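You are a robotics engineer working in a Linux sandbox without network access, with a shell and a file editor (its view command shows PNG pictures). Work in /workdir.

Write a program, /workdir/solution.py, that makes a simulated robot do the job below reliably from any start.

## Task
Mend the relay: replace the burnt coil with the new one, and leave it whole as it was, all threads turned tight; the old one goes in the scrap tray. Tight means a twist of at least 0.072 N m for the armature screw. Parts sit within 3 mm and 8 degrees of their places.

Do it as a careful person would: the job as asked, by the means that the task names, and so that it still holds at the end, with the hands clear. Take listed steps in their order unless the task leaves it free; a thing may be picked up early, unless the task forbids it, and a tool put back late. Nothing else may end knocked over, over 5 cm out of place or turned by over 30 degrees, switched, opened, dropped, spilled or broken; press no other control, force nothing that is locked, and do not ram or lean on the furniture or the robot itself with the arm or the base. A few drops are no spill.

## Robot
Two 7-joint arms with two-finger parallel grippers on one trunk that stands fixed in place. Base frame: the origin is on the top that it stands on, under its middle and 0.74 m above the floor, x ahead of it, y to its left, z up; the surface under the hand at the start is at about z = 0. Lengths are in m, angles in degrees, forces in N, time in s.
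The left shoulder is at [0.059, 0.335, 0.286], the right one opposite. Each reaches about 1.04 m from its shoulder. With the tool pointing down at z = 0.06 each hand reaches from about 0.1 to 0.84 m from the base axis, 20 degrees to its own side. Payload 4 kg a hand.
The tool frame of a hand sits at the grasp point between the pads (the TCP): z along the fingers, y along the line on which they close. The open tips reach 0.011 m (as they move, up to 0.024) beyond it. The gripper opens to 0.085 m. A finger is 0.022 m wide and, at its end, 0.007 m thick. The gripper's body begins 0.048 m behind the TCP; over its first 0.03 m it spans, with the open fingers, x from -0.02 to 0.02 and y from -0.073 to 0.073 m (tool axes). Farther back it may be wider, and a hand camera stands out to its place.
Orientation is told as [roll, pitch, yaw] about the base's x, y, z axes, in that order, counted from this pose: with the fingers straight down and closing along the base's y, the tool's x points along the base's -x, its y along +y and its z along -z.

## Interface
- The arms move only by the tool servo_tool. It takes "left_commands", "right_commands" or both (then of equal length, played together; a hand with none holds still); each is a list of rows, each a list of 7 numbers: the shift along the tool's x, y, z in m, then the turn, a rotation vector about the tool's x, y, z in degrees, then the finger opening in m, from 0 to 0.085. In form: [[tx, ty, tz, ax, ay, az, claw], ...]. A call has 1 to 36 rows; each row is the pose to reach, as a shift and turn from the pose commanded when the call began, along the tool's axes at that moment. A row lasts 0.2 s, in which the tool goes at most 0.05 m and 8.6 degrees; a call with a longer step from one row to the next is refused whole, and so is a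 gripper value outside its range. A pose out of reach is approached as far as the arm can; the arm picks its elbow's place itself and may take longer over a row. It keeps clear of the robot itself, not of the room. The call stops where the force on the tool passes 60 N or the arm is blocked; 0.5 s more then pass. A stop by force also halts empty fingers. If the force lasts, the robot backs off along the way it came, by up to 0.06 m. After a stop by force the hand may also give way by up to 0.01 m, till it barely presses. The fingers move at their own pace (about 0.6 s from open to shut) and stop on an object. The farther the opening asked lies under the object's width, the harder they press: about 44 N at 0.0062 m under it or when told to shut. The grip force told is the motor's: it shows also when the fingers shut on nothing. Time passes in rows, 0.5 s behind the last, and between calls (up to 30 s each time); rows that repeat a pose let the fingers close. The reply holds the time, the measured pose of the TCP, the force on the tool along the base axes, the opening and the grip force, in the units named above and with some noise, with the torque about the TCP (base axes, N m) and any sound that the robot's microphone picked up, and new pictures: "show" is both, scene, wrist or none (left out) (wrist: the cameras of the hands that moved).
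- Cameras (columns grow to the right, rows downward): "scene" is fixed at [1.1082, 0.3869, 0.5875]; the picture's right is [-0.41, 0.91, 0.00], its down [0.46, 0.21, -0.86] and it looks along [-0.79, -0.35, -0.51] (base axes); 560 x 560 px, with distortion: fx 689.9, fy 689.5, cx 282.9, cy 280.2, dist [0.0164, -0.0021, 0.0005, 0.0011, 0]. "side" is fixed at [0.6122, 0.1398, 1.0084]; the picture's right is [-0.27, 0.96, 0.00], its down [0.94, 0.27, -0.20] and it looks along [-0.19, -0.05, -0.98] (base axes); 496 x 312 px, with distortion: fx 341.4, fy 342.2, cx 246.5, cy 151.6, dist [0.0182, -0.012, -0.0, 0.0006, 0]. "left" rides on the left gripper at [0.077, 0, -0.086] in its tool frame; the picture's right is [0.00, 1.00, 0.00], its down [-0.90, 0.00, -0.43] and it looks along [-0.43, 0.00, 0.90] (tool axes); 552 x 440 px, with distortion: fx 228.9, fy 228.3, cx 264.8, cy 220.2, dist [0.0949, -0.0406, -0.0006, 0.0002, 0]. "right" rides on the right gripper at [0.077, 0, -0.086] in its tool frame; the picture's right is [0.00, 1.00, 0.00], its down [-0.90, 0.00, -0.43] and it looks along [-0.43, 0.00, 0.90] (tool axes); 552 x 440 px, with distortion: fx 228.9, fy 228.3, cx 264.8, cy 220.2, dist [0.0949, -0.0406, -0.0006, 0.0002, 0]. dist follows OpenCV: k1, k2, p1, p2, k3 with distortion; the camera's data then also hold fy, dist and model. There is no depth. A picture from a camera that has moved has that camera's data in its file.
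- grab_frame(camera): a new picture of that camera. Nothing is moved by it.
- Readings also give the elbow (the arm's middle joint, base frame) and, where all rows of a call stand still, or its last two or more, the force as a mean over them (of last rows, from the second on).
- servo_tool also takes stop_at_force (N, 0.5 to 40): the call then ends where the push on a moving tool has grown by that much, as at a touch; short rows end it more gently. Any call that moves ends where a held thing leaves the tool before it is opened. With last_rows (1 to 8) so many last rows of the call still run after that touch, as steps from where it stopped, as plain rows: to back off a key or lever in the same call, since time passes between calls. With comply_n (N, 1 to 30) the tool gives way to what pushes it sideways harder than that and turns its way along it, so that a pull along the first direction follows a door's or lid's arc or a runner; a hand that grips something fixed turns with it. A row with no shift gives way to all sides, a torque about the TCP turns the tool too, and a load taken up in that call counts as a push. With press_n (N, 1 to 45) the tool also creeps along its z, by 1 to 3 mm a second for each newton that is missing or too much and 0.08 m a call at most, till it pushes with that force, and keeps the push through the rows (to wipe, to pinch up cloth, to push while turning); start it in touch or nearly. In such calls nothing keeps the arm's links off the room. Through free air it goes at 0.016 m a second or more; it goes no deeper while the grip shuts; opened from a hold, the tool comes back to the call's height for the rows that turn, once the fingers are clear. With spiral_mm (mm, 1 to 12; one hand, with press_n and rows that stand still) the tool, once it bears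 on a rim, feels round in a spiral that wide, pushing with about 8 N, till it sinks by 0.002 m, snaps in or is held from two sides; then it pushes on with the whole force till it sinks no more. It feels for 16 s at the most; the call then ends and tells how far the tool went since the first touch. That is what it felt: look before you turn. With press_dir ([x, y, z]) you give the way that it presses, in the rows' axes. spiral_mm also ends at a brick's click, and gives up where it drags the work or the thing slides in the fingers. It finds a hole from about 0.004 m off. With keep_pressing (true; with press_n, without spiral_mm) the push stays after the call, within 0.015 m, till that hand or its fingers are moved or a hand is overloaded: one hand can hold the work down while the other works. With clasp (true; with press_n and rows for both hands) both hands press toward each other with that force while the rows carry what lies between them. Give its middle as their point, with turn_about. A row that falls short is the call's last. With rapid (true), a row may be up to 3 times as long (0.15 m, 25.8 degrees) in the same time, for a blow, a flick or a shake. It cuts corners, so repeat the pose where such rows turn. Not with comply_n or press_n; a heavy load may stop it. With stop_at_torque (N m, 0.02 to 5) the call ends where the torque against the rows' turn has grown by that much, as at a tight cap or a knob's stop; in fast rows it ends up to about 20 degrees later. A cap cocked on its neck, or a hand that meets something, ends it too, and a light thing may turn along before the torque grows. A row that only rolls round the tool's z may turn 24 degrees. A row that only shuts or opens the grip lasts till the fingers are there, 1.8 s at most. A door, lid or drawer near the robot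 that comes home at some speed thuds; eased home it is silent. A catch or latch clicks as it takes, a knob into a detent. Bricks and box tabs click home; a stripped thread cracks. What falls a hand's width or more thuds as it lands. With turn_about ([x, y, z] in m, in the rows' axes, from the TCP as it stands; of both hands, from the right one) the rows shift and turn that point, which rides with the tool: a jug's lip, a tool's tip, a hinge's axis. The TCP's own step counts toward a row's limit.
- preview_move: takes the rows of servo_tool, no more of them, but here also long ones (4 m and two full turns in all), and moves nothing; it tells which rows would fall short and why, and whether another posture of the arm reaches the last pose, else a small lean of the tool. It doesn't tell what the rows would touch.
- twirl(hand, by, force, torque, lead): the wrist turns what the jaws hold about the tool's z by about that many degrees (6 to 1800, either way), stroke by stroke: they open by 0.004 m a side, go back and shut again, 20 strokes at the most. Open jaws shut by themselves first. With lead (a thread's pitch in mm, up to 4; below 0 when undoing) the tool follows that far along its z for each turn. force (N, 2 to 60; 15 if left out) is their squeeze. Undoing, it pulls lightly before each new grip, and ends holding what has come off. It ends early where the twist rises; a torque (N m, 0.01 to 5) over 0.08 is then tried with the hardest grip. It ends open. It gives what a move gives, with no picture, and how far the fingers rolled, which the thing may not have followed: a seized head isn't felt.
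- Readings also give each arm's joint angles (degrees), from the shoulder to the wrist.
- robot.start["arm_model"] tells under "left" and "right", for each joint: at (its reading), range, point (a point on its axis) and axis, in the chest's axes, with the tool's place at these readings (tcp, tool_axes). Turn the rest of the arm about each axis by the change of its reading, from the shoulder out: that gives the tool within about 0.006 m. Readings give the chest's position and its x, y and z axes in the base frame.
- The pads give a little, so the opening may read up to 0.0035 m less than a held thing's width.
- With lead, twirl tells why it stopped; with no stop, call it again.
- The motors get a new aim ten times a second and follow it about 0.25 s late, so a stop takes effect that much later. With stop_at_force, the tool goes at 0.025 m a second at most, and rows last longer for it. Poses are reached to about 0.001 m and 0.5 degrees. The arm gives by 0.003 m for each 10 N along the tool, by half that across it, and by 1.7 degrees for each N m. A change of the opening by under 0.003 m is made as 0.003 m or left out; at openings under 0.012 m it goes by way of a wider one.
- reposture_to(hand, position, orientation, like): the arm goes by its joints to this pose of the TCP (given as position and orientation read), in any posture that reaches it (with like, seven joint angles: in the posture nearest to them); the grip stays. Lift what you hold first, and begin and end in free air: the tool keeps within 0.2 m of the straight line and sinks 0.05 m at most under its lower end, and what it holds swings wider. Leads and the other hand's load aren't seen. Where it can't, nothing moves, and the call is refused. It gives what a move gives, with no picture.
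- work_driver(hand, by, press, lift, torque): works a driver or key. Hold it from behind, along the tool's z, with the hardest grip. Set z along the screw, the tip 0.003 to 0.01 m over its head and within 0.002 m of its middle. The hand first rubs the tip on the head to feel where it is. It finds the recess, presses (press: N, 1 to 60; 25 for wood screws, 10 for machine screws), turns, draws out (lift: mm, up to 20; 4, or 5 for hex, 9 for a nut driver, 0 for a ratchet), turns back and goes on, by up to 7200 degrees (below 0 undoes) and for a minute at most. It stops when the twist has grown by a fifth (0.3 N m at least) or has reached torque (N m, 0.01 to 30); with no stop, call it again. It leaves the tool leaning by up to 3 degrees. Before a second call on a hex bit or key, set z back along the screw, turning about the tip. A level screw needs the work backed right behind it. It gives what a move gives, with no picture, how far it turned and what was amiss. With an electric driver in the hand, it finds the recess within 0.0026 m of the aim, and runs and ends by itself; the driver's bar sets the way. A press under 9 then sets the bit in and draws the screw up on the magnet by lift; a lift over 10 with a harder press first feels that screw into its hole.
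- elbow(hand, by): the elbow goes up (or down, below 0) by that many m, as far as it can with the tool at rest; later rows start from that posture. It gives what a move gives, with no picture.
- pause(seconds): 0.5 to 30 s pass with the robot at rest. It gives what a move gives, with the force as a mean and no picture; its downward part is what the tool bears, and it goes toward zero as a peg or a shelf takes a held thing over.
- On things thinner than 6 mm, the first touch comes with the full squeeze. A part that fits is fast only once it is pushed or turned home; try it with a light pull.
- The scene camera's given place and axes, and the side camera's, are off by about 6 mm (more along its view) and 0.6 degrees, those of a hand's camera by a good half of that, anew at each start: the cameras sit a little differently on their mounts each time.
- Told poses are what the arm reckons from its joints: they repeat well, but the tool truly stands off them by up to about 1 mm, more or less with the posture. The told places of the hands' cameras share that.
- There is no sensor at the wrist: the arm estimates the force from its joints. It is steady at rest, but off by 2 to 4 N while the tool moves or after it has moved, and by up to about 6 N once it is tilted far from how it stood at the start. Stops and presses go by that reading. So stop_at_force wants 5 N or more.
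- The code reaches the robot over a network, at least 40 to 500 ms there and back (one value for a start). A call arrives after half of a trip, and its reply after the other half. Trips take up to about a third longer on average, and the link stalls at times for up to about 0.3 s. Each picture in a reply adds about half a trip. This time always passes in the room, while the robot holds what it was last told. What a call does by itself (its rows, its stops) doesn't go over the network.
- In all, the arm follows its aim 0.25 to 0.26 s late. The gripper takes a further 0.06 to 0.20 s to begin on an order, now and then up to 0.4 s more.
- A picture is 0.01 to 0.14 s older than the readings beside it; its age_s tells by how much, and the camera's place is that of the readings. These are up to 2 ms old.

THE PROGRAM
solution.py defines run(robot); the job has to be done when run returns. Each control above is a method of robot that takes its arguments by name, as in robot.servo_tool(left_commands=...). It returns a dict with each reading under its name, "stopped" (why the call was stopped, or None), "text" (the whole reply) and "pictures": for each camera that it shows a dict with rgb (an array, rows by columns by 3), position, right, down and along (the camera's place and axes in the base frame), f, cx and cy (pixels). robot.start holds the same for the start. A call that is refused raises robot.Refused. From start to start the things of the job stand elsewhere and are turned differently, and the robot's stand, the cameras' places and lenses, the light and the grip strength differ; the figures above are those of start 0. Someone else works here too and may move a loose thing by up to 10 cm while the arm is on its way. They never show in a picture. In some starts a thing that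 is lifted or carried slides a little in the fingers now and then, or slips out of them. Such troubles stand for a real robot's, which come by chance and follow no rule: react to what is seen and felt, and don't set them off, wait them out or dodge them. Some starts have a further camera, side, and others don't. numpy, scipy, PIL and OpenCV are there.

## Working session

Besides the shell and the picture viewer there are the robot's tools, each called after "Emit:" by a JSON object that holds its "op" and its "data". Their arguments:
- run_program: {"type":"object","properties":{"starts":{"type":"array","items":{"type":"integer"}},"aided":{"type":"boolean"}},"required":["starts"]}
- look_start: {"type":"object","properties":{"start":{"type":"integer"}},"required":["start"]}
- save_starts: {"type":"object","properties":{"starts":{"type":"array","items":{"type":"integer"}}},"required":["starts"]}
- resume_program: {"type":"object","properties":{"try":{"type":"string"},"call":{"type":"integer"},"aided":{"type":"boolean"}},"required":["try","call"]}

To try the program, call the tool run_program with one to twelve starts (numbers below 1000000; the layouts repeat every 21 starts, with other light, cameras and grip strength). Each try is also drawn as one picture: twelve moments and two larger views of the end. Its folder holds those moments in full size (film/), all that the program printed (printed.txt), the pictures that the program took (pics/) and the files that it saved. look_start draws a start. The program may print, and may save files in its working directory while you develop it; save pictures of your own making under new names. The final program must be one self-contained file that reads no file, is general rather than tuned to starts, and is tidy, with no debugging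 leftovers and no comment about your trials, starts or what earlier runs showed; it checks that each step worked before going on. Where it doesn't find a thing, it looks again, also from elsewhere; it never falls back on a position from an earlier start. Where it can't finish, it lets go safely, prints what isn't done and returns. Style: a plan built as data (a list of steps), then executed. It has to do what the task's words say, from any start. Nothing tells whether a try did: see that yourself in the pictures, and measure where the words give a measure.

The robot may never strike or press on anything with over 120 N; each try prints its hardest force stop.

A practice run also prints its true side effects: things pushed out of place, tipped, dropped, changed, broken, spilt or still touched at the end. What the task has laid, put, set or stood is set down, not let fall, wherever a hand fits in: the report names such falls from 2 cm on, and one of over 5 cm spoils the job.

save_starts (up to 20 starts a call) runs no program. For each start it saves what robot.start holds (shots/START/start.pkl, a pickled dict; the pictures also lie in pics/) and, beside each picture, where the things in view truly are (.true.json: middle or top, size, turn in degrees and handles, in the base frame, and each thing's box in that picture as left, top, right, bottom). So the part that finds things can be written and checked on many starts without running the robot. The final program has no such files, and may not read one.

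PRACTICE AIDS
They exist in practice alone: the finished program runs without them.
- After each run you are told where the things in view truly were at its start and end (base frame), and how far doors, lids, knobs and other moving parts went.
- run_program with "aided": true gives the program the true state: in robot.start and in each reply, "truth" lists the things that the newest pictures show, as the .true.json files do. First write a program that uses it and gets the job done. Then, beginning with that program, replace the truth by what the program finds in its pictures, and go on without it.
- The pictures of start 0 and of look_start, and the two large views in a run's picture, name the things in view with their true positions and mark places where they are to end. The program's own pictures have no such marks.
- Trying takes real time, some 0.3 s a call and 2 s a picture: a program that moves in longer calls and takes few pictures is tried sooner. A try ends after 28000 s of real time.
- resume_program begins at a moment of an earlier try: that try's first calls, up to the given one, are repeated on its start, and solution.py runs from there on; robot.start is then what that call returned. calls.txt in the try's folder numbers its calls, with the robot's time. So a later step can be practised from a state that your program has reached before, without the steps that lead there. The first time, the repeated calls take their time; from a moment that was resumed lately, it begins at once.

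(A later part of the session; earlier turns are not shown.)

View /workdir/m.png

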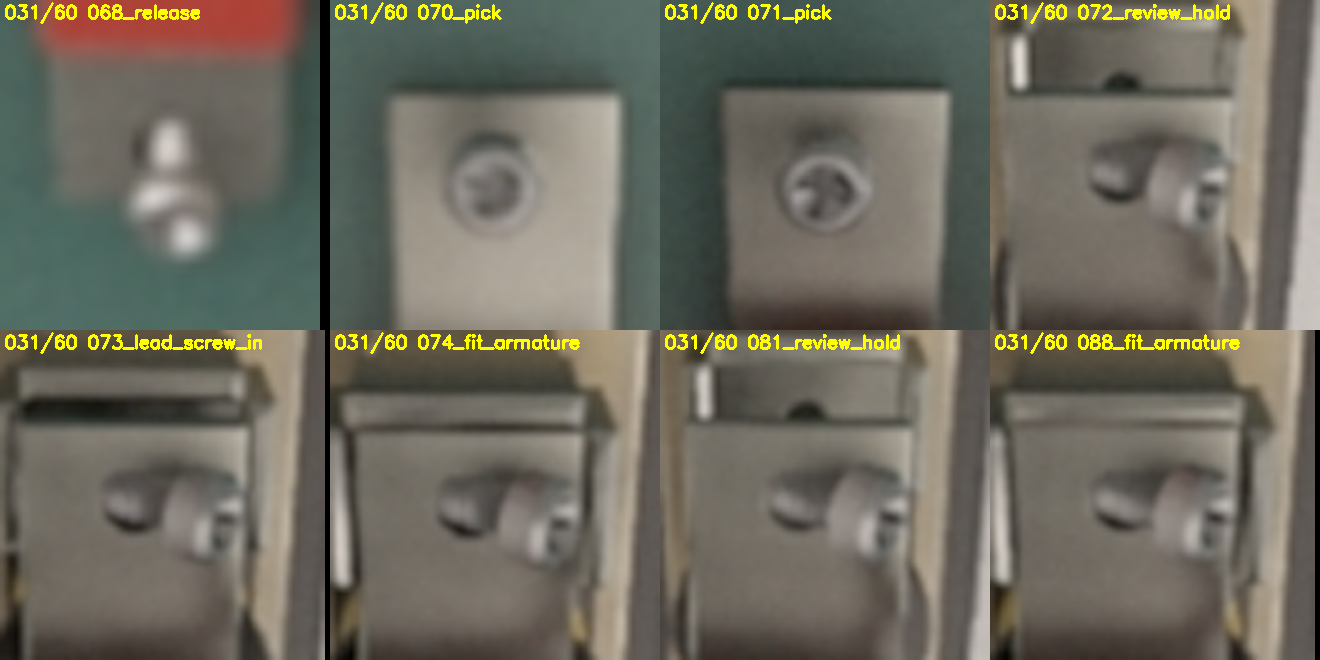

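```bash
cd /workdir && wc -l dev/m_*.py && cat dev/m_geom.py dev/m_hand.py
```

```text
  355 dev/m_bench.py
  141 dev/m_find.py
  142 dev/m_geom.py
  217 dev/m_hand.py
  483 dev/m_job.py
   50 dev/m_parts.py
  160 dev/m_shape.py
  183 dev/m_view.py
 1731 total
import functools
import itertools
import math

import cv2
import numpy as np
from scipy.spatial.transform import Rotation

DOWN = np.diag([-1.0, 1.0, -1.0])
STILL = np.eye(4)


class Retry(Exception):
    """A step went wrong in a way that another attempt can mend."""


class Slipped(Retry):
    """The held thing is no longer between the fingers."""


class Unscrew(Retry):
    """The work has to be taken up again from undoing the screw."""


class Stuck(Exception):
    """The job cannot go on."""


# ---------------------------------------------------------------- geometry

def vec(*v):
    return np.array(v, float)


def norm(v):
    return float(np.linalg.norm(v))


def rot(*degrees):
    return cv2.Rodrigues(np.radians(vec(*degrees)))[0]


def rotvec(R):
    return np.degrees(Rotation.from_matrix(R[:3, :3]).as_rotvec())


def frame(p=(0, 0, 0), R=np.eye(3)):
    T = np.eye(4)
    T[:3, :3], T[:3, 3] = R, p
    return T


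def shift(x=0, y=0, z=0):
    return frame((x, y, z))


def turn(x=0, y=0, z=0):
    return frame(R=rot(x, y, z))


def inv(T):
    return frame(-T[:3, :3].T @ T[:3, 3], T[:3, :3].T)


def apply(T, points):
    return np.asarray(points, float) @ T[:3, :3].T + T[:3, 3]


def facing(roll=0, pitch=0, yaw=0):
    """Tool axes for an orientation as the robot tells it."""
    return Rotation.from_euler('xyz', [roll, pitch, yaw], degrees=True).as_matrix() @ DOWN


def down(p, yaw=0, pitch=0):
    return frame(p, facing(0, pitch, yaw))


def flat(x, y, z=0, yaw=0):
    return frame((x, y, z), rot(0, 0, yaw))


def at_height(T, z):
    return frame((T[0, 3], T[1, 3], z), T[:3, :3])


def heading(T):
    return math.degrees(math.atan2(T[1, 0], T[0, 0]))


def twist_about_z(R):
    return math.degrees(math.atan2(R[1, 0] - R[0, 1], R[0, 0] + R[1, 1]))


def wrap(angle, period=360):
    return (angle + period / 2) % period - period / 2


class Arm:
    """Kinematics of one arm, to choose elbow-up postures."""

    def __init__(self, start, side):
        model, chest = start['arm_model'][side], vec(*start['chest position'])
        self.sense = 1 if side == 'left' else -1
        self.rest = vec(*model['at'])
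        self.limit = np.array(model['range'], float)
        self.points = np.array(model['point']) + chest
        self.axes = np.array([vec(*a) / norm(a) for a in model['axis']])
        axes = Rotation.from_matrix(np.array(model['tool_axes']).T).as_matrix()
        self.tool = frame(vec(*model['tcp']) + chest, axes)
        self.shoulder = self.points[1]

    def forward(self, joints):
        T, points, axes = np.eye(4), [], []
        for p, a, change in zip(self.points, self.axes, joints - self.rest):
            points.append(apply(T, p))
            axes.append(T[:3, :3] @ a)
            R = rot(*(a * change))
            T = T @ frame(p - R @ p, R)
        return T @ self.tool, np.array(points), np.array(axes)

    def posture(self, goal):
        """Joint angles for a tool pose, the elbow as high as the limits allow, or None."""
        wrist = goal[:3, 3] - 0.31 * goal[:3, 2] - self.shoulder
        q = vec(-self.sense * math.degrees(math.atan2(wrist[1], wrist[0])), 30, 0, 90, 0, 60, 0)
        q[6] = self.sense * twist_about_z(self.forward(q)[0][:3, :3].T @ goal[:3, :3])
        free = [0, 1, 3, 4, 5, 6]
        for swivel in (0, 15, -15, 30, -30):
            q[2] = swivel
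            for _ in range(40):
                T, points, axes = self.forward(q)
                error = np.r_[goal[:3, 3] - T[:3, 3], 0.3 * np.radians(rotvec(goal[:3, :3] @ T[:3, :3].T))]
                if norm(error) < 1e-4:
                    break
                J = np.vstack([np.cross(axes, T[:3, 3] - points).T, 0.3 * axes.T])[:, free]
                step = np.degrees(J.T @ np.linalg.solve(J @ J.T + 1e-4 * np.eye(6), error))
                q[free] += step * min(1, 17 / np.abs(step).max())
            else:
                return None
            q = wrap(q)
            if (q > self.limit[:, 0] + 4).all() and (q < self.limit[:, 1] - 4).all():
                return q
        return None


# ---------------------------------------------------------------- motion

WIDE = 0.085
SAFE_HEIGHT = 0.18


class Link:
    """The robot's controls and its newest readings."""

    def __init__(self, robot):
        self.robot, self.readings = robot, robot.start

    def call(self, control, **arguments):
        reply = getattr(self.robot, control)(**arguments)
        self.readings = reply
        return reply


class Hand:
    """One arm with its gripper and camera. Poses are given as the left arm reckons them."""

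    def __init__(self, link, side):
        self.link, self.side = link, side
        self.arm = Arm(link.robot.start, side)
        self.offset = np.zeros(3)
        picture = link.robot.start['pictures'][side]
        axes = Rotation.from_matrix(np.array([picture[k] for k in ('right', 'down', 'along')]).T).as_matrix()
        self.mount = inv(self.pose) @ frame(picture['position'], axes)
        self.opening = self.room = WIDE
        self.part = self.held = self.held_width = self.view = None

    def read(self, name):
        return self.link.readings[f'{self.side}_{name}']

    @property
    def pose(self):
        return frame(self.read('position') - self.offset, facing(*self.read('orientation')))

    @property
    def width(self):
        return self.read('gripper_width')

    def reaches(self, goal):
        """Whether the arm can take this pose, with its wrist clear of the other arm's foot."""
        wrist = apply(goal, np.outer((0.1, 0.2, 0.31), (0, 0, -1)))
        gaps = np.linalg.norm(wrist[:, :2] - self.arm.shoulder[:2] * (1, -1), axis=1)
        return gaps.min() > 0.16 and self.arm.posture(goal) is not None

    def cramped(self, goal):
        return norm(apply(goal, (0, 0, -0.31)) - self.arm.shoulder) < 0.31

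    def check_hold(self):
        if self.part:
            self.part.pose = self.pose @ self.held
            if self.width < self.held_width - 0.006 or 'left the tool' in (self.link.readings['stopped'] or ''):
                part, self.part = self.part, None
                part.lose()
                raise Slipped(f'the {part.name} slipped from the {self.side} hand')

    def send(self, steps, **options):
        rows = [[float(v) for v in (*D[:3, 3], *rotvec(D), self.opening)] for D in steps]
        reply = self.link.call('servo_tool', **{f'{self.side}_commands': rows}, **options)
        self.check_hold()
        return reply

    def path(self, goals, step=None, degrees=8):
        """Eased straight legs through the goals, rolling the way that the wrist has room for."""
        step = step or (0.025 if self.part else 0.045)
        at, wrist, poses = self.pose, self.read('joint angles')[6], []
        for goal in goals:
            R = at[:3, :3].T @ goal[:3, :3]
            roll = twist_about_z(R)
            swing = rotvec(R @ rot(0, 0, -roll))
            if abs(wrist + self.arm.sense * roll) > 200:
                roll -= math.copysign(360, roll)
            wrist += self.arm.sense * roll
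            way = goal[:3, 3] - at[:3, 3]
            count = math.ceil(1.3 * max(norm(way) / step, math.hypot(norm(swing), roll) / degrees, 0.5))
            for u in np.linspace(0, 1, count + 1)[1:]:
                u -= 0.3 * math.sin(2 * math.pi * u) / (2 * math.pi)
                poses.append(frame(at[:3, 3] + u * way, at[:3, :3] @ rot(*(u * swing)) @ rot(0, 0, u * roll)))
            at = goal
        return poses

    def play(self, poses, show=None, **options):
        base = self.pose
        while poses:
            n = 1
            while n < min(36, len(poses)) and norm(rotvec(inv(base) @ poses[n])) < 170:
                n += 1
            rows, poses = poses[:n], poses[n:]
            if show and not poses:
                options['show'] = show
            reply = self.send([inv(base) @ T for T in rows], **options)
            base = rows[-1]
            if reply['stopped']:
                raise Retry(f'the {self.side} hand was stopped: {reply["stopped"]}')

    def move(self, *goals, step=None, rest=0, **options):
        """Through the goals, and once more to the last one if the hand ends off it."""
        for way in (goals, goals[-1:]):
            self.play(self.path(way, step) + [goals[-1]] * rest, **options)
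            miss = inv(goals[-1]) @ self.pose
            if norm(miss[:3, 3]) < 0.006 and norm(rotvec(miss)) < 3:
                return
        raise Retry(f'the {self.side} hand fell short of its goal')

    def travel(self, goal):
        """Through free air to a pose, ending with the elbow up."""
        joints = self.arm.posture(goal)
        if joints is None:
            raise Retry(f'a pose is out of the {self.side} hand\'s reach')
        angles = Rotation.from_matrix(goal[:3, :3] @ DOWN).as_euler('xyz', degrees=True)
        try:
            reply = self.link.call('reposture_to', hand=self.side, position=(goal[:3, 3] + self.offset).tolist(),
                                   orientation=angles.tolist(), like=joints.tolist())
        except self.link.robot.Refused:
            self.move(goal)
            return
        self.check_hold()
        if reply['stopped']:
            raise Retry(f'the {self.side} arm was stopped: {reply["stopped"]}')

    def rise(self, height):
        if self.pose[2, 3] < height - 0.002:
            self.play(self.path([at_height(self.pose, height)]))

    def back_off(self, distance):
        self.play(self.path([self.pose @ shift(z=-distance)], 0.02))

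    def go(self, goal):
        """Up, across above everything, and down to a pose."""
        self.rise(SAFE_HEIGHT)
        self.travel(at_height(goal, max(goal[2, 3], SAFE_HEIGHT)))
        if goal[2, 3] < SAFE_HEIGHT:
            self.move(goal)

    def settle(self, goal, point=(0, 0, 0), tolerance=0.0004):
        """Bring a point that rides with the tool to where it is at the goal."""
        for _ in range(3):
            error = apply(goal, point) - apply(self.pose, point)
            if not tolerance < norm(error) < 0.01:
                break
            self.send([frame(self.pose[:3, :3].T @ error * 0.8)] * 3)

    def hop(self, way):
        """A very small shift, made in an arc so that the joints do not stick."""
        axes = self.pose[:3, :3]
        self.send([frame(axes.T @ (way + (0, 0, up / 1000))) for up in (3, 6, 6, 5, 4, 3, 2, 1, 0)])

    def slide(self, rise, step, **options):
        """Straight up or down."""
        way = self.pose[2, :3] * rise
        count = min(36, math.ceil(abs(rise) / step))
        return self.send([frame(way * (i + 1) / count) for i in range(count)], **options)

    def advance(self, goal):
        """Straight to a pose that is turned as the tool is, unless something is in the way."""
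        way = (inv(self.pose) @ goal)[:3, 3]
        count = min(36, math.ceil(norm(way) / 0.004))
        return not self.send([frame(way * (i + 1) / count) for i in range(count)], stop_at_force=8)['stopped']

    def lower(self, goal):
        """Set the held part down where it should touch at the goal; gives how far above that the hand ends."""
        over = shift(z=0.013) @ goal
        if self.pose[2, 3] < goal[2, 3] + 0.02 or self.advance(over):
            self.settle(over, apply(self.held, self.part.middle))
        return self.touch_down(goal[2, 3])

    def touch_down(self, height):
        for _ in range(4):
            before = self.pose[2, 3]
            stopped = self.slide(max(height - 0.012 - before, -0.03), 0.001, stop_at_force=5)['stopped']
            if self.pose[2, 3] < height + 0.002 or stopped and self.pose[2, 3] > before - 0.001:
                break
        return self.pose[2, 3] - height

    def press(self, force, **options):
        return self.send([STILL] * 5, press_n=force, **options)

    def close(self, width):
        """Shut the fingers on something of this width, or open them again; tells whether it was there."""
        self.room, self.opening = self.opening, 0
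        self.send([STILL] * 2)
        gripped = abs(self.width - width) < 0.0045
        if not gripped:
            self.let_go()
        return gripped

    def take(self, part, held):
        self.part, self.held, self.held_width = part, held, self.width
        part.state = 'held'

    def let_go(self):
        self.opening, self.part = self.room, None
        self.send([STILL] * 2)

    def look(self, *goals, **options):
        if goals:
            self.move(*goals, rest=2, show='wrist', **options)
        else:
            self.send([STILL] * 2, show='wrist')
        self.view = View(self.link.readings['pictures'][self.side], self)
        return self.view

    def aimed(self, target, distance, axes):
        """The tool pose with these axes whose camera has the target in the middle of its picture."""
        return frame(target - axes @ apply(self.mount, (0, 0, distance)), axes)

    def leaning(self, target, lean=None, roll=0):
        """Tool axes that point down and away from the shoulder; with no roll the camera is on the far side."""
        away = target[:2] - self.arm.shoulder[:2]
        if lean is None:
            lean = np.clip((norm(away) - 0.64) * 190, 0, 45)
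        return facing(0, -lean, math.degrees(math.atan2(away[1], away[0]))) @ rot(0, 0, 180 + roll)
```

```bash
cd /workdir && cat dev/m_shape.py dev/m_view.py dev/m_parts.py
```

```text
# ---------------------------------------------------------------- shapes (given in mm, kept in m)

class Box:
    def __init__(self, x, y, z, colour=None):
        self.low, self.high = np.array([x, y, z], float).T / 1000
        self.colour = colour

    def edges(self, eye, gap):
        """Points on the edges that face the eye, and the edges' directions."""
        points, ways = [], []
        for a, b, c in ((0, 1, 2), (1, 2, 0), (2, 0, 1)):
            count = int((self.high[a] - self.low[a]) / gap + 0.3)
            for i, u in ((-1, self.low[b]), (1, self.high[b])):
                for j, w in ((-1, self.low[c]), (1, self.high[c])):
                    if i * (eye[b] - u) > 0 or j * (eye[c] - w) > 0:
                        p = np.zeros((count, 3))
                        p[:, a], p[:, b], p[:, c] = spread(self.low[a], self.high[a], count), u, w
                        points.append(p)
                        ways.append(np.tile(np.eye(3)[a], (count, 1)))
        return np.vstack(points or [np.zeros((0, 3))]), np.vstack(ways or [np.zeros((0, 3))])

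    def skin(self, gap):
        ticks = [np.r_[a, spread(a, b, max(1, int((b - a) / gap))), b] for a, b in zip(self.low, self.high)]
        grid = np.stack(np.meshgrid(*ticks), -1).reshape(-1, 3)
        return grid[((grid == self.low) | (grid == self.high)).sum(1) == 1]

    def hides(self, points, eye):
        way = eye - points + 1e-12
        a, b = (self.low + 2e-5 - points) / way, (self.high - 2e-5 - points) / way
        return np.maximum(np.minimum(a, b).max(1), 0) < np.minimum(np.maximum(a, b).min(1), 1)


class Round:
    """A cylinder or cone along z; rims tells which of its two ends show as a line."""

    def __init__(self, radius, z, colour=None, at=(0, 0), rims=(True, True)):
        self.radius, self.z, self.at = np.ones(2) * radius / 1000, vec(*z) / 1000, vec(*at) / 1000
        self.colour, self.rims = colour, rims
        self.low = vec(*(self.at - self.radius.max()), self.z[0])
        self.high = vec(*(self.at + self.radius.max()), self.z[1])

    def ring(self, radius, z, gap):
        angle = np.linspace(0, 2 * np.pi, max(6, int(2 * np.pi * radius / gap)), endpoint=False)
        out = np.c_[np.cos(angle), np.sin(angle), 0 * angle]
        return vec(*self.at, z) + radius * out, np.cross((0, 0, 1), out)

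    def edges(self, eye, gap):
        parts = [self.ring(r, z, gap) for r, z, shown in zip(self.radius, self.z, self.rims) if shown]
        side = eye[:2] - self.at
        slope = (self.radius[1] - self.radius[0]) / (self.z[1] - self.z[0])
        graze = (self.radius[0] + slope * (eye[2] - self.z[0])) / max(norm(side), 1e-9)
        for sign in (-1, 1) if abs(graze) < 0.9 else ():
            angle = math.atan2(side[1], side[0]) + sign * math.acos(graze)
            a, b = np.c_[self.at + np.outer(self.radius, (math.cos(angle), math.sin(angle))), self.z]
            u = spread(0, 1, int(norm(b - a) / gap + 0.3))
            parts.append((a + np.outer(u, b - a), np.tile((b - a) / norm(b - a), (len(u), 1))))
        return tuple(np.vstack([np.zeros((0, 3))] + [part[i] for part in parts]) for i in (0, 1))

    def skin(self, gap):
        u = spread(0, 1, max(1, int((self.z[1] - self.z[0]) / gap)))
        rings = list(zip(np.interp(u, (0, 1), self.radius), np.interp(u, (0, 1), self.z)))
        rings += [(0.65 * r, z) for r, z in zip(self.radius, self.z)]
        return np.vstack([self.ring(r, z, gap)[0] for r, z in rings])

    def hides(self, points, eye):
        way, q = eye - points + 1e-12, points[:, :2] - self.at
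        slope = (self.radius[1] - self.radius[0]) / (self.z[1] - self.z[0])
        r, dr = self.radius[0] - 2e-5 + slope * (points[:, 2] - self.z[0]), slope * way[:, 2]
        u, v = ((z - points[:, 2]) / way[:, 2] for z in self.z + (2e-5, -2e-5))
        first, last = np.maximum(np.minimum(u, v), 0), np.minimum(np.maximum(u, v), 1)
        a = (way[:, :2] ** 2).sum(1) - dr * dr
        b = (q * way[:, :2]).sum(1) - r * dr
        c = (q * q).sum(1) - r * r
        nearest = np.clip(-b / np.where(abs(a) < 1e-12, 1e-12, a), first, last)
        return (first < last) & np.any([a * t * t + 2 * b * t + c < 0 for t in (first, nearest, last)], 0)


def spread(low, high, count):
    return low + (high - low) * (np.arange(count) + 1) / (count + 1)


def hidden(solids, points, eye):
    return np.any([np.zeros(len(points), bool)] + [s.hides(points, eye) for s in solids if s.colour != 'clear'], 0)


def fingers(width):
    """What of the gripper may be in its camera's way."""
    half, tip = 500 * width, 22 - 14 * (width / 0.085) ** 2
    solids = [Box((-40, 30), (-45, 45), (-80, -50))]
    for s in (-1, 1):
        solids.append(Box((-12, 12), sorted((s * (half - 0.3), s * (half + 10))), (tip - 40, tip + 1)))
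        solids.append(Box((-21, 21), sorted((s * (half + 1), s * 75)), (-70, tip - 33)))
    return solids


def hand_points(width):
    """Points all over the gripper, its camera and the wrist."""
    boxes = fingers(width)[1:] + [Box((-35, 35), (-42, 42), (-130, -75)), Box((58, 96), (-22, 22), (-108, -70))]
    corners = [corner for box in boxes for corner in itertools.product(*zip(box.low, box.high))]
    return np.vstack([corners, Round(48, (-300, -130)).skin(0.03), *(box.skin(0.015) for box in boxes)])


def grid(span, step, axes=np.eye(3)[:2]):
    ticks = np.arange(-round(span / step), round(span / step) + 1) * step
    return np.stack(np.meshgrid(*[ticks] * len(axes)), -1).reshape(-1, len(axes)) @ axes


class Part:
    """A thing's shape, and what is known of its pose in the base frame.

    solids show in pictures and unseen ones only take up room. mark is the colour, middle and size
    of the patch that gives it away, period the turn after which it looks the same, faint the
    strength of its edges, sure the likeness that counts as seeing it, and rests its poses on a
    level top, the proper one first. Its state is lost, loose (found as it happens to lie), parked
    (upright on the bare table), held or fitted (in the relay).
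    """

    def __init__(self, name, solids, unseen=(), mark=None, period=360, faint=1.0, sure=0.42, rests=(STILL,)):
        self.name, self.solids, self.unseen = name, solids, unseen
        self.period, self.faint, self.sure, self.rests = period, faint, sure, rests
        self.colour, self.mark, self.patch = (mark[0], vec(*mark[1]) / 1000, mark[2] / 1000) if mark else (None,) * 3
        bulk = [*solids, *unseen]
        self.low, self.high = np.min([s.low for s in bulk], 0), np.max([s.high for s in bulk], 0)
        self.middle = (self.low + self.high) / 2
        self.points = np.vstack([s.skin(0.009) for s in bulk])
        self.paint = {}
        for s in solids:
            if s.colour:
                skin = s.skin(0.12 * norm(s.high - s.low))
                self.paint[s.colour] = np.vstack([self.paint.get(s.colour, skin[:0]), skin])
        self.pose = None
        self.state = 'lost'

    @property
    def centre(self):
        return apply(self.pose, self.middle)

    def lose(self):
        self.state = 'lost'


class Relief:
    """The heights of some parts on the table, grown sideways by a margin."""

    def __init__(self, parts, top, margin):
        heights = np.full((400, 400), top, np.float32)
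        for part in parts:
            points = apply(part.pose, part.points)
            np.maximum.at(heights, self.cells(points), points[:, 2])
        self.heights = cv2.dilate(heights, cv2.getStructuringElement(cv2.MORPH_ELLIPSE, [2 * round(margin / 0.004) + 1] * 2))

    @staticmethod
    def cells(points):
        return tuple(np.clip((points[:, :2] + (0.3, 0.7)) / 0.004, 0, 399).astype(int).T)

    def sunk(self, points):
        """How deep the deepest of these points lies under the relief."""
        return (self.heights[self.cells(points)] - points[:, 2]).max()


# ---------------------------------------------------------------- pictures

class View:
    """A picture of a hand's camera."""

    def __init__(self, picture, hand):
        self.hand, self.tool, self.fingers = hand, hand.pose, fingers(hand.width)
        self.rgb = picture['rgb'].astype(np.float32)
        self.soft = np.sqrt(self.rgb + 4)
        self.size = vec(*self.rgb.shape[1::-1])
        self.focal = vec(picture['f'], picture.get('fy', picture['f']))
        self.middle = vec(picture['cx'], picture['cy'])
        self.distortion = vec(*picture.get('dist', [0] * 5))

    @property
    def pose(self):
        return self.tool @ self.hand.mount

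    def pixels(self, points):
        """Where points given in the camera's axes show."""
        depth = np.maximum(points[..., 2], 1e-3)
        x, y = points[..., 0] / depth, points[..., 1] / depth
        r = np.minimum(x * x + y * y, 2.5)
        k1, k2, p1, p2, k3 = self.distortion
        gain = 1 + r * (k1 + r * (k2 + r * k3))
        return np.stack([x * gain + 2 * p1 * x * y + p2 * (r + 2 * x * x),
                         y * gain + p1 * (r + 2 * y * y) + 2 * p2 * x * y], -1) * self.focal + self.middle

    def project(self, points):
        return self.pixels(apply(inv(self.pose), points))

    def rays(self, pixels):
        matrix = np.array([[self.focal[0], 0, self.middle[0]], [0, self.focal[1], self.middle[1]], [0, 0, 1]])
        q = cv2.undistortPoints(np.array(pixels, float).reshape(-1, 1, 2), matrix, self.distortion)[:, 0]
        return np.c_[q, np.ones(len(q))]

    def on_level(self, pixels, height):
        """Where the rays of these pixels meet a level plane."""
        rays = self.rays(pixels) @ self.pose[:3, :3].T
        return self.pose[:3, 3] + rays * (height - self.pose[2, 3]) / np.minimum(rays[:, 2:], -1e-3)

    def sees(self, points):
        """Which of these points are in the picture and not behind the fingers."""
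        uv = self.project(points)
        inside = ((uv > 5) & (uv < self.size - 5)).all(1)
        return inside & ~hidden(self.fingers, apply(inv(self.tool), points), self.hand.mount[:3, 3])

    def visible(self, solids, pose, points, others):
        shown = self.sees(apply(pose, points))
        for blockers, place in [(solids, pose), *others]:
            to_local = inv(place)
            shown &= ~hidden(blockers, apply(to_local @ pose, points), apply(to_local, self.pose[:3, 3]))
        return shown

    def outline(self, solids, pose, spacing, others=()):
        """Visible edge points of a shape, so many pixels apart, and the edges' normals in the picture."""
        eye = apply(inv(pose), self.pose[:3, 3])
        parts = [s.edges(eye, spacing * max(norm(eye), 0.1) / self.focal[0]) for s in solids]
        points, ways = (np.vstack([part[i] for part in parts]) for i in (0, 1))
        along = self.project(apply(pose, points + 1e-3 * ways)) - self.project(apply(pose, points))
        length = np.linalg.norm(along, axis=1)
        keep = length > 0.3e-3 * self.focal[0] / max(norm(eye), 0.2)
        if others is not None:
            keep &= self.visible(solids, pose, points, others)
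        return points[keep], along[keep, ::-1] * (1, -1) / length[keep, None]

    def nearest_edges(self, pixels, normals, reach):
        """Offset along each normal to the likeliest edge, and that edge's strength."""
        steps = np.arange(-reach - 1.5, reach + 1.51, 0.5)
        across = normals[:, None, None] * steps[:, None, None]
        along = (normals[:, ::-1] * (1, -1))[:, None, None] * vec(-1.5, 0, 1.5)[:, None]
        profile = sample(self.soft, pixels[:, None, None] + across + along, cv2.INTER_CUBIC).mean(2)
        slope = np.linalg.norm(profile[:, 3:] - profile[:, :-3], axis=2)
        steps = (steps[3:] + steps[:-3]) / 2
        peaks = slope[:, 1:-1] * ((slope[:, 1:-1] >= slope[:, :-2]) & (slope[:, 1:-1] > slope[:, 2:]))
        best = np.argmax(np.sqrt(peaks) * np.exp(-0.25 * (steps[1:-1] / (0.6 * reach)) ** 2), 1)
        rows = np.arange(len(best))
        a, b, c = (slope[rows, best + i] for i in range(3))
        return steps[best + 1] + np.clip(0.25 * (a - c) / np.minimum(a - 2 * b + c, -1e-6), -0.5, 0.5), peaks[rows, best]

    def open(self):
        """1 where the picture shows the room, 0 on the fingers and along the border."""
        columns, rows = (np.arange(2, n, 4) for n in self.size)
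        pixels = np.stack(np.meshgrid(columns, rows), -1).reshape(-1, 2)
        free = self.sees(apply(self.pose, self.rays(pixels))).reshape(len(rows), -1)
        return cv2.resize(free.astype(np.float32), self.rgb.shape[1::-1])

    def tints(self):
        """For each colour, how well each pixel has it, from 0 to 1."""
        r, g, b = cv2.split(cv2.GaussianBlur(self.rgb, None, 0.7) + 2)
        warm, golden, light = (r - g) / (r + g), (g - b) / (g + b), r + g + b
        light /= np.median(light[self.open > 0.5])
        grey = ramp(warm, -0.1, -0.05) * ramp(warm, 0.16, 0.1) * ramp(golden, 0.3, 0.2)
        maps = {'red': ramp(warm, 0.13, 0.21) * ramp(golden, 0.3, 0.2),
                'yellow': ramp(golden, 0.17, 0.3) * ramp(warm, -0.05, 0.02) * ramp(warm, 0.26, 0.19),
                'brown': ramp(warm, 0.06, 0.11) * ramp(warm, 0.32, 0.26) * ramp(light, 1.3, 0.9),
                'dark': np.maximum(grey * ramp(light, 1.3, 0.9), ramp(light, 0.5, 0.35)),
                'pale': grey * ramp(light, 1.0, 1.3),
                'white': grey * ramp(light, 1.4, 1.6)}
        return {colour: tint * self.open for colour, tint in maps.items()}

    def slopes(self):
        """For each of eight directions, how strong an edge runs across it near each pixel."""
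        soft = cv2.GaussianBlur(self.soft, None, 0.8)
        dx, dy = (cv2.Sobel(soft, -1, i, 1 - i, scale=0.2) for i in (1, 0))
        maps = [np.linalg.norm(dx * math.cos(a) + dy * math.sin(a), axis=2) for a in np.arange(8) * np.pi / 8]
        maps = [np.maximum(maps[i] - 1.5 * maps[i - 4], 0) * self.open for i in range(8)]
        return np.array([cv2.GaussianBlur(cv2.dilate(m, np.ones((3, 3))), None, 0.7) for m in maps])

    def clutter(self, points):
        """The share of these points that shows something other than bare table."""
        cells = self.cells(points, np.zeros((1, 3)))
        return np.maximum(ramp(self.slopes.max(0)[cells], 0.5, 1.0), self.tints['white'][cells]).mean()

    def blobs(self, colour):
        """Middle and area of each patch of a colour."""
        _, _, stats, middles = cv2.connectedComponentsWithStats((self.tints[colour] > 0.5).astype(np.uint8))
        return [(m, area) for m, area in zip(middles[1:], stats[1:, cv2.CC_STAT_AREA]) if area > 12]

    def cells(self, points, shifts):
        uv = np.clip(self.project(points + shifts[:, None]), 0, self.size - 1).round().astype(int)
        return uv[..., 1], uv[..., 0]

    def likeness(self, part, pose, shifts=np.zeros((1, 3)), others=()):
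        """How much the picture looks like the part at this pose, from 0 to 1, for each of the shifts."""
        others = [(part.unseen, pose), *others]
        points, normals = self.outline(part.solids, pose, 5, others)
        direction = np.round(np.arctan2(normals[:, 1], normals[:, 0]) * 8 / np.pi).astype(int) % 8
        strength = self.slopes[(direction, *self.cells(apply(pose, points), shifts))]
        scores = [np.tanh(strength / part.faint).sum(1) / (len(points) + 8)]
        for colour, skin in part.paint.items():
            skin = skin[self.visible(part.solids, pose, skin, others)]
            if len(skin) > 3:
                scores.append(self.tints[colour][self.cells(apply(pose, skin), shifts)].mean(1))
        return scores[0] * (0.2 + 0.8 * np.mean(scores[1:], 0) if scores[1:] else 1)


def ramp(x, zero, one):
    return np.clip((x - zero) / (one - zero), 0, 1)


def sample(image, pixels, method=cv2.INTER_LINEAR):
    rows = pixels.astype(np.float32).reshape(len(pixels), -1, 2)
    found = cv2.remap(image, rows, None, method, borderMode=cv2.BORDER_REPLICATE)
    return found.reshape(*pixels.shape[:-1], -1)


def nudge(x):
    return frame(x[:3], rot(*x[3:6]))


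def fit_edges(sightings, freedom, reaches=(4, 3, 2, 1.5, 1.5), faint=1.0):
    """Parameters, a priori zero within freedom, that put shapes' edges on those in the pictures.

    A sighting is (view, solids, place, others): place(x) gives the shape's pose for the
    parameters x, and others are the (solids, pose) that may stand in front of it.
    """
    freedom = vec(*freedom)
    x, free = 0 * freedom, np.flatnonzero(freedom)
    for reach in reaches:
        rows = [np.zeros((0, len(free) + 2))]
        for view, solids, place, others in sightings:
            points, normals = view.outline(solids, place(x), 4, others)
            if len(points):
                pixels = view.project(apply(place(x), points))
                moved = [view.project(apply(place(x + 1e-3 * freedom * (np.arange(len(x)) == i)), points))
                         for i in free]
                slopes = ((np.array(moved) - pixels) * normals).sum(2) * 1e3
                rows.append(np.column_stack([*view.nearest_edges(pixels, normals, reach), *slopes]))
        rows = np.vstack(rows)
        offset, strength, J = rows[:, 0], rows[:, 1], rows[:, 2:]
        step = np.zeros(len(free))
        for _ in range(6):
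            weight = np.minimum(strength / faint, 1) / (1 + ((offset - J @ step) / (0.3 * reach)) ** 2) ** 2
            step = np.linalg.solve(J.T @ (weight[:, None] * J) + np.eye(len(free)),
                                   J.T @ (weight * offset) - x[free] / freedom[free])
        x[free] += step * freedom[free]
    return x


# ---------------------------------------------------------------- the parts (mm)

NO_RIMS = (False, False)
PADS = [box for s in (-1, 1) for box in (Box((9.8, 9.8), sorted((s * 44.65, s * 50)), (-28.4, 8.5)),
                                         Box((-9.6, -9.6), (s * 42, s * 42), (-28.4, 8.5)),
                                         Box((-9.6, 9.8), (s * 42, s * 42), (8.5, 8.5)))]
BASE = [Box((-80, 80), (-55.1, 55.1), (6.8, 6.8), 'pale'), Box((-47, 47), (-31.2, 31.2), (6.8, 25.7), 'dark'),
        Box((-40.3, 40.3), (-24.5, 24.5), (25.7, 30.7))]
TOP = [Box((-33.9, 37), (-11.1, 11.1), (80, 80)), Box((-4.6, 20.4), (-11, 11), (80, 90), 'red')]
INSIDE = [Round(17, (32, 74), at=(6, 0)), Box((-35, -15), (-13, 13), (30, 77)), Box((30, 37), (-10, 10), (30, 76))]
BLADE = [Round((3, 1.2), (-6, 0), 'dark', rims=(False, True)), Round(3, (-15.4, -6), 'dark', rims=NO_RIMS),
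         Round(2.8, (-101, -15.4), rims=(False, True))]
HANDLE = [Round((13.3, 11), (-106, -101.5), 'red', rims=(False, True)),
          Round((12.7, 13.3), (-127, -106), 'red', rims=(True, False)),
          Round((16.5, 12.7), (-160, -127), 'dark', rims=NO_RIMS),
          Round(16.5, (-187.7, -160), 'dark', rims=(True, False)),
          Round((13, 16.5), (-202, -187.7), 'red', rims=(True, False))]
ARMATURE = [Box((-41, 29), (-11.1, 11.1), (2.9, 2.9), 'pale'), Box((-12.6, 12), (-11.2, 11.2), (2.9, 12.6), 'red'),
            Box((12, 28.9), (4.75, 9.25), (3, 3)), Box((12, 28.9), (-9.25, -4.75), (3, 3))]
STRIP = [Box((-41, 29), (-11, 11), (0, 2))]
LID = [Box((-43.7, 43.7), (-27.5, 27.5), (70.5, 70.5))]
WALLS = [Box((-43.7, 43.7), (-27.5, 27.5), (0, 70.5), 'clear')]
TABS = [Box((-14, 14), (-14, 14), (0, 7))]
TRAY = [box for s in (-1, 1) for box in (Box((-65.5, 65.5), sorted((s * 46, s * 50.8)), (0, 29.2), 'red'),
                                         Box(sorted((s * 60.7, s * 65.5)), (-50.8, 50.8), (0, 29.2), 'red'))]


SEATS = {'cover': shift(z=0.025), 'armature': shift(0.008, 0, 0.077),
         'burnt coil': shift(0.006, 0, 0.032), 'new coil': shift(0.006, 0, 0.032)}


def coil_shape(colour):
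    return [Box((-17.8, 17.8), (-17.8, 17.8), (7.8, 12.3), 'dark'), Round(16.2, (14, 40.2), colour),
            Round(17.8, (40.2, 41.8), 'dark'), Round(4.6, (41.79, 41.81), rims=(False, True))]


def make_parts():
    driver_rests = (shift(z=0.0115) @ turn(y=93.3) @ shift(z=0.102),)
    coil_rests = (STILL, shift(z=0.0178) @ turn(y=90), shift(z=0.0418) @ turn(y=180))
    armature_rests = (STILL, shift(z=0.0112) @ turn(x=90), shift(z=0.0112) @ turn(x=-90))
    parts = [Part('relay', BASE + TOP, INSIDE, ('red', (8, 0, 88), 28)),
             Part('cover', LID, WALLS, period=180, faint=0.3, sure=0.62),
             Part('armature', ARMATURE, STRIP, ('red', (0, 0, 9), 24), sure=0.55, rests=armature_rests),
             Part('burnt coil', coil_shape('brown'), TABS, ('brown', (0, 0, 26), 26), 90, rests=coil_rests),
             Part('new coil', coil_shape('yellow'), TABS, ('yellow', (0, 0, 26), 26), 90, rests=coil_rests),
             Part('driver', BLADE + HANDLE, (), ('red', (0, 0, -114), 26), rests=driver_rests),
             Part('tray', TRAY, (), ('red', (0, 0, 15), 115), 180)]
    return {part.name: part for part in parts}
```

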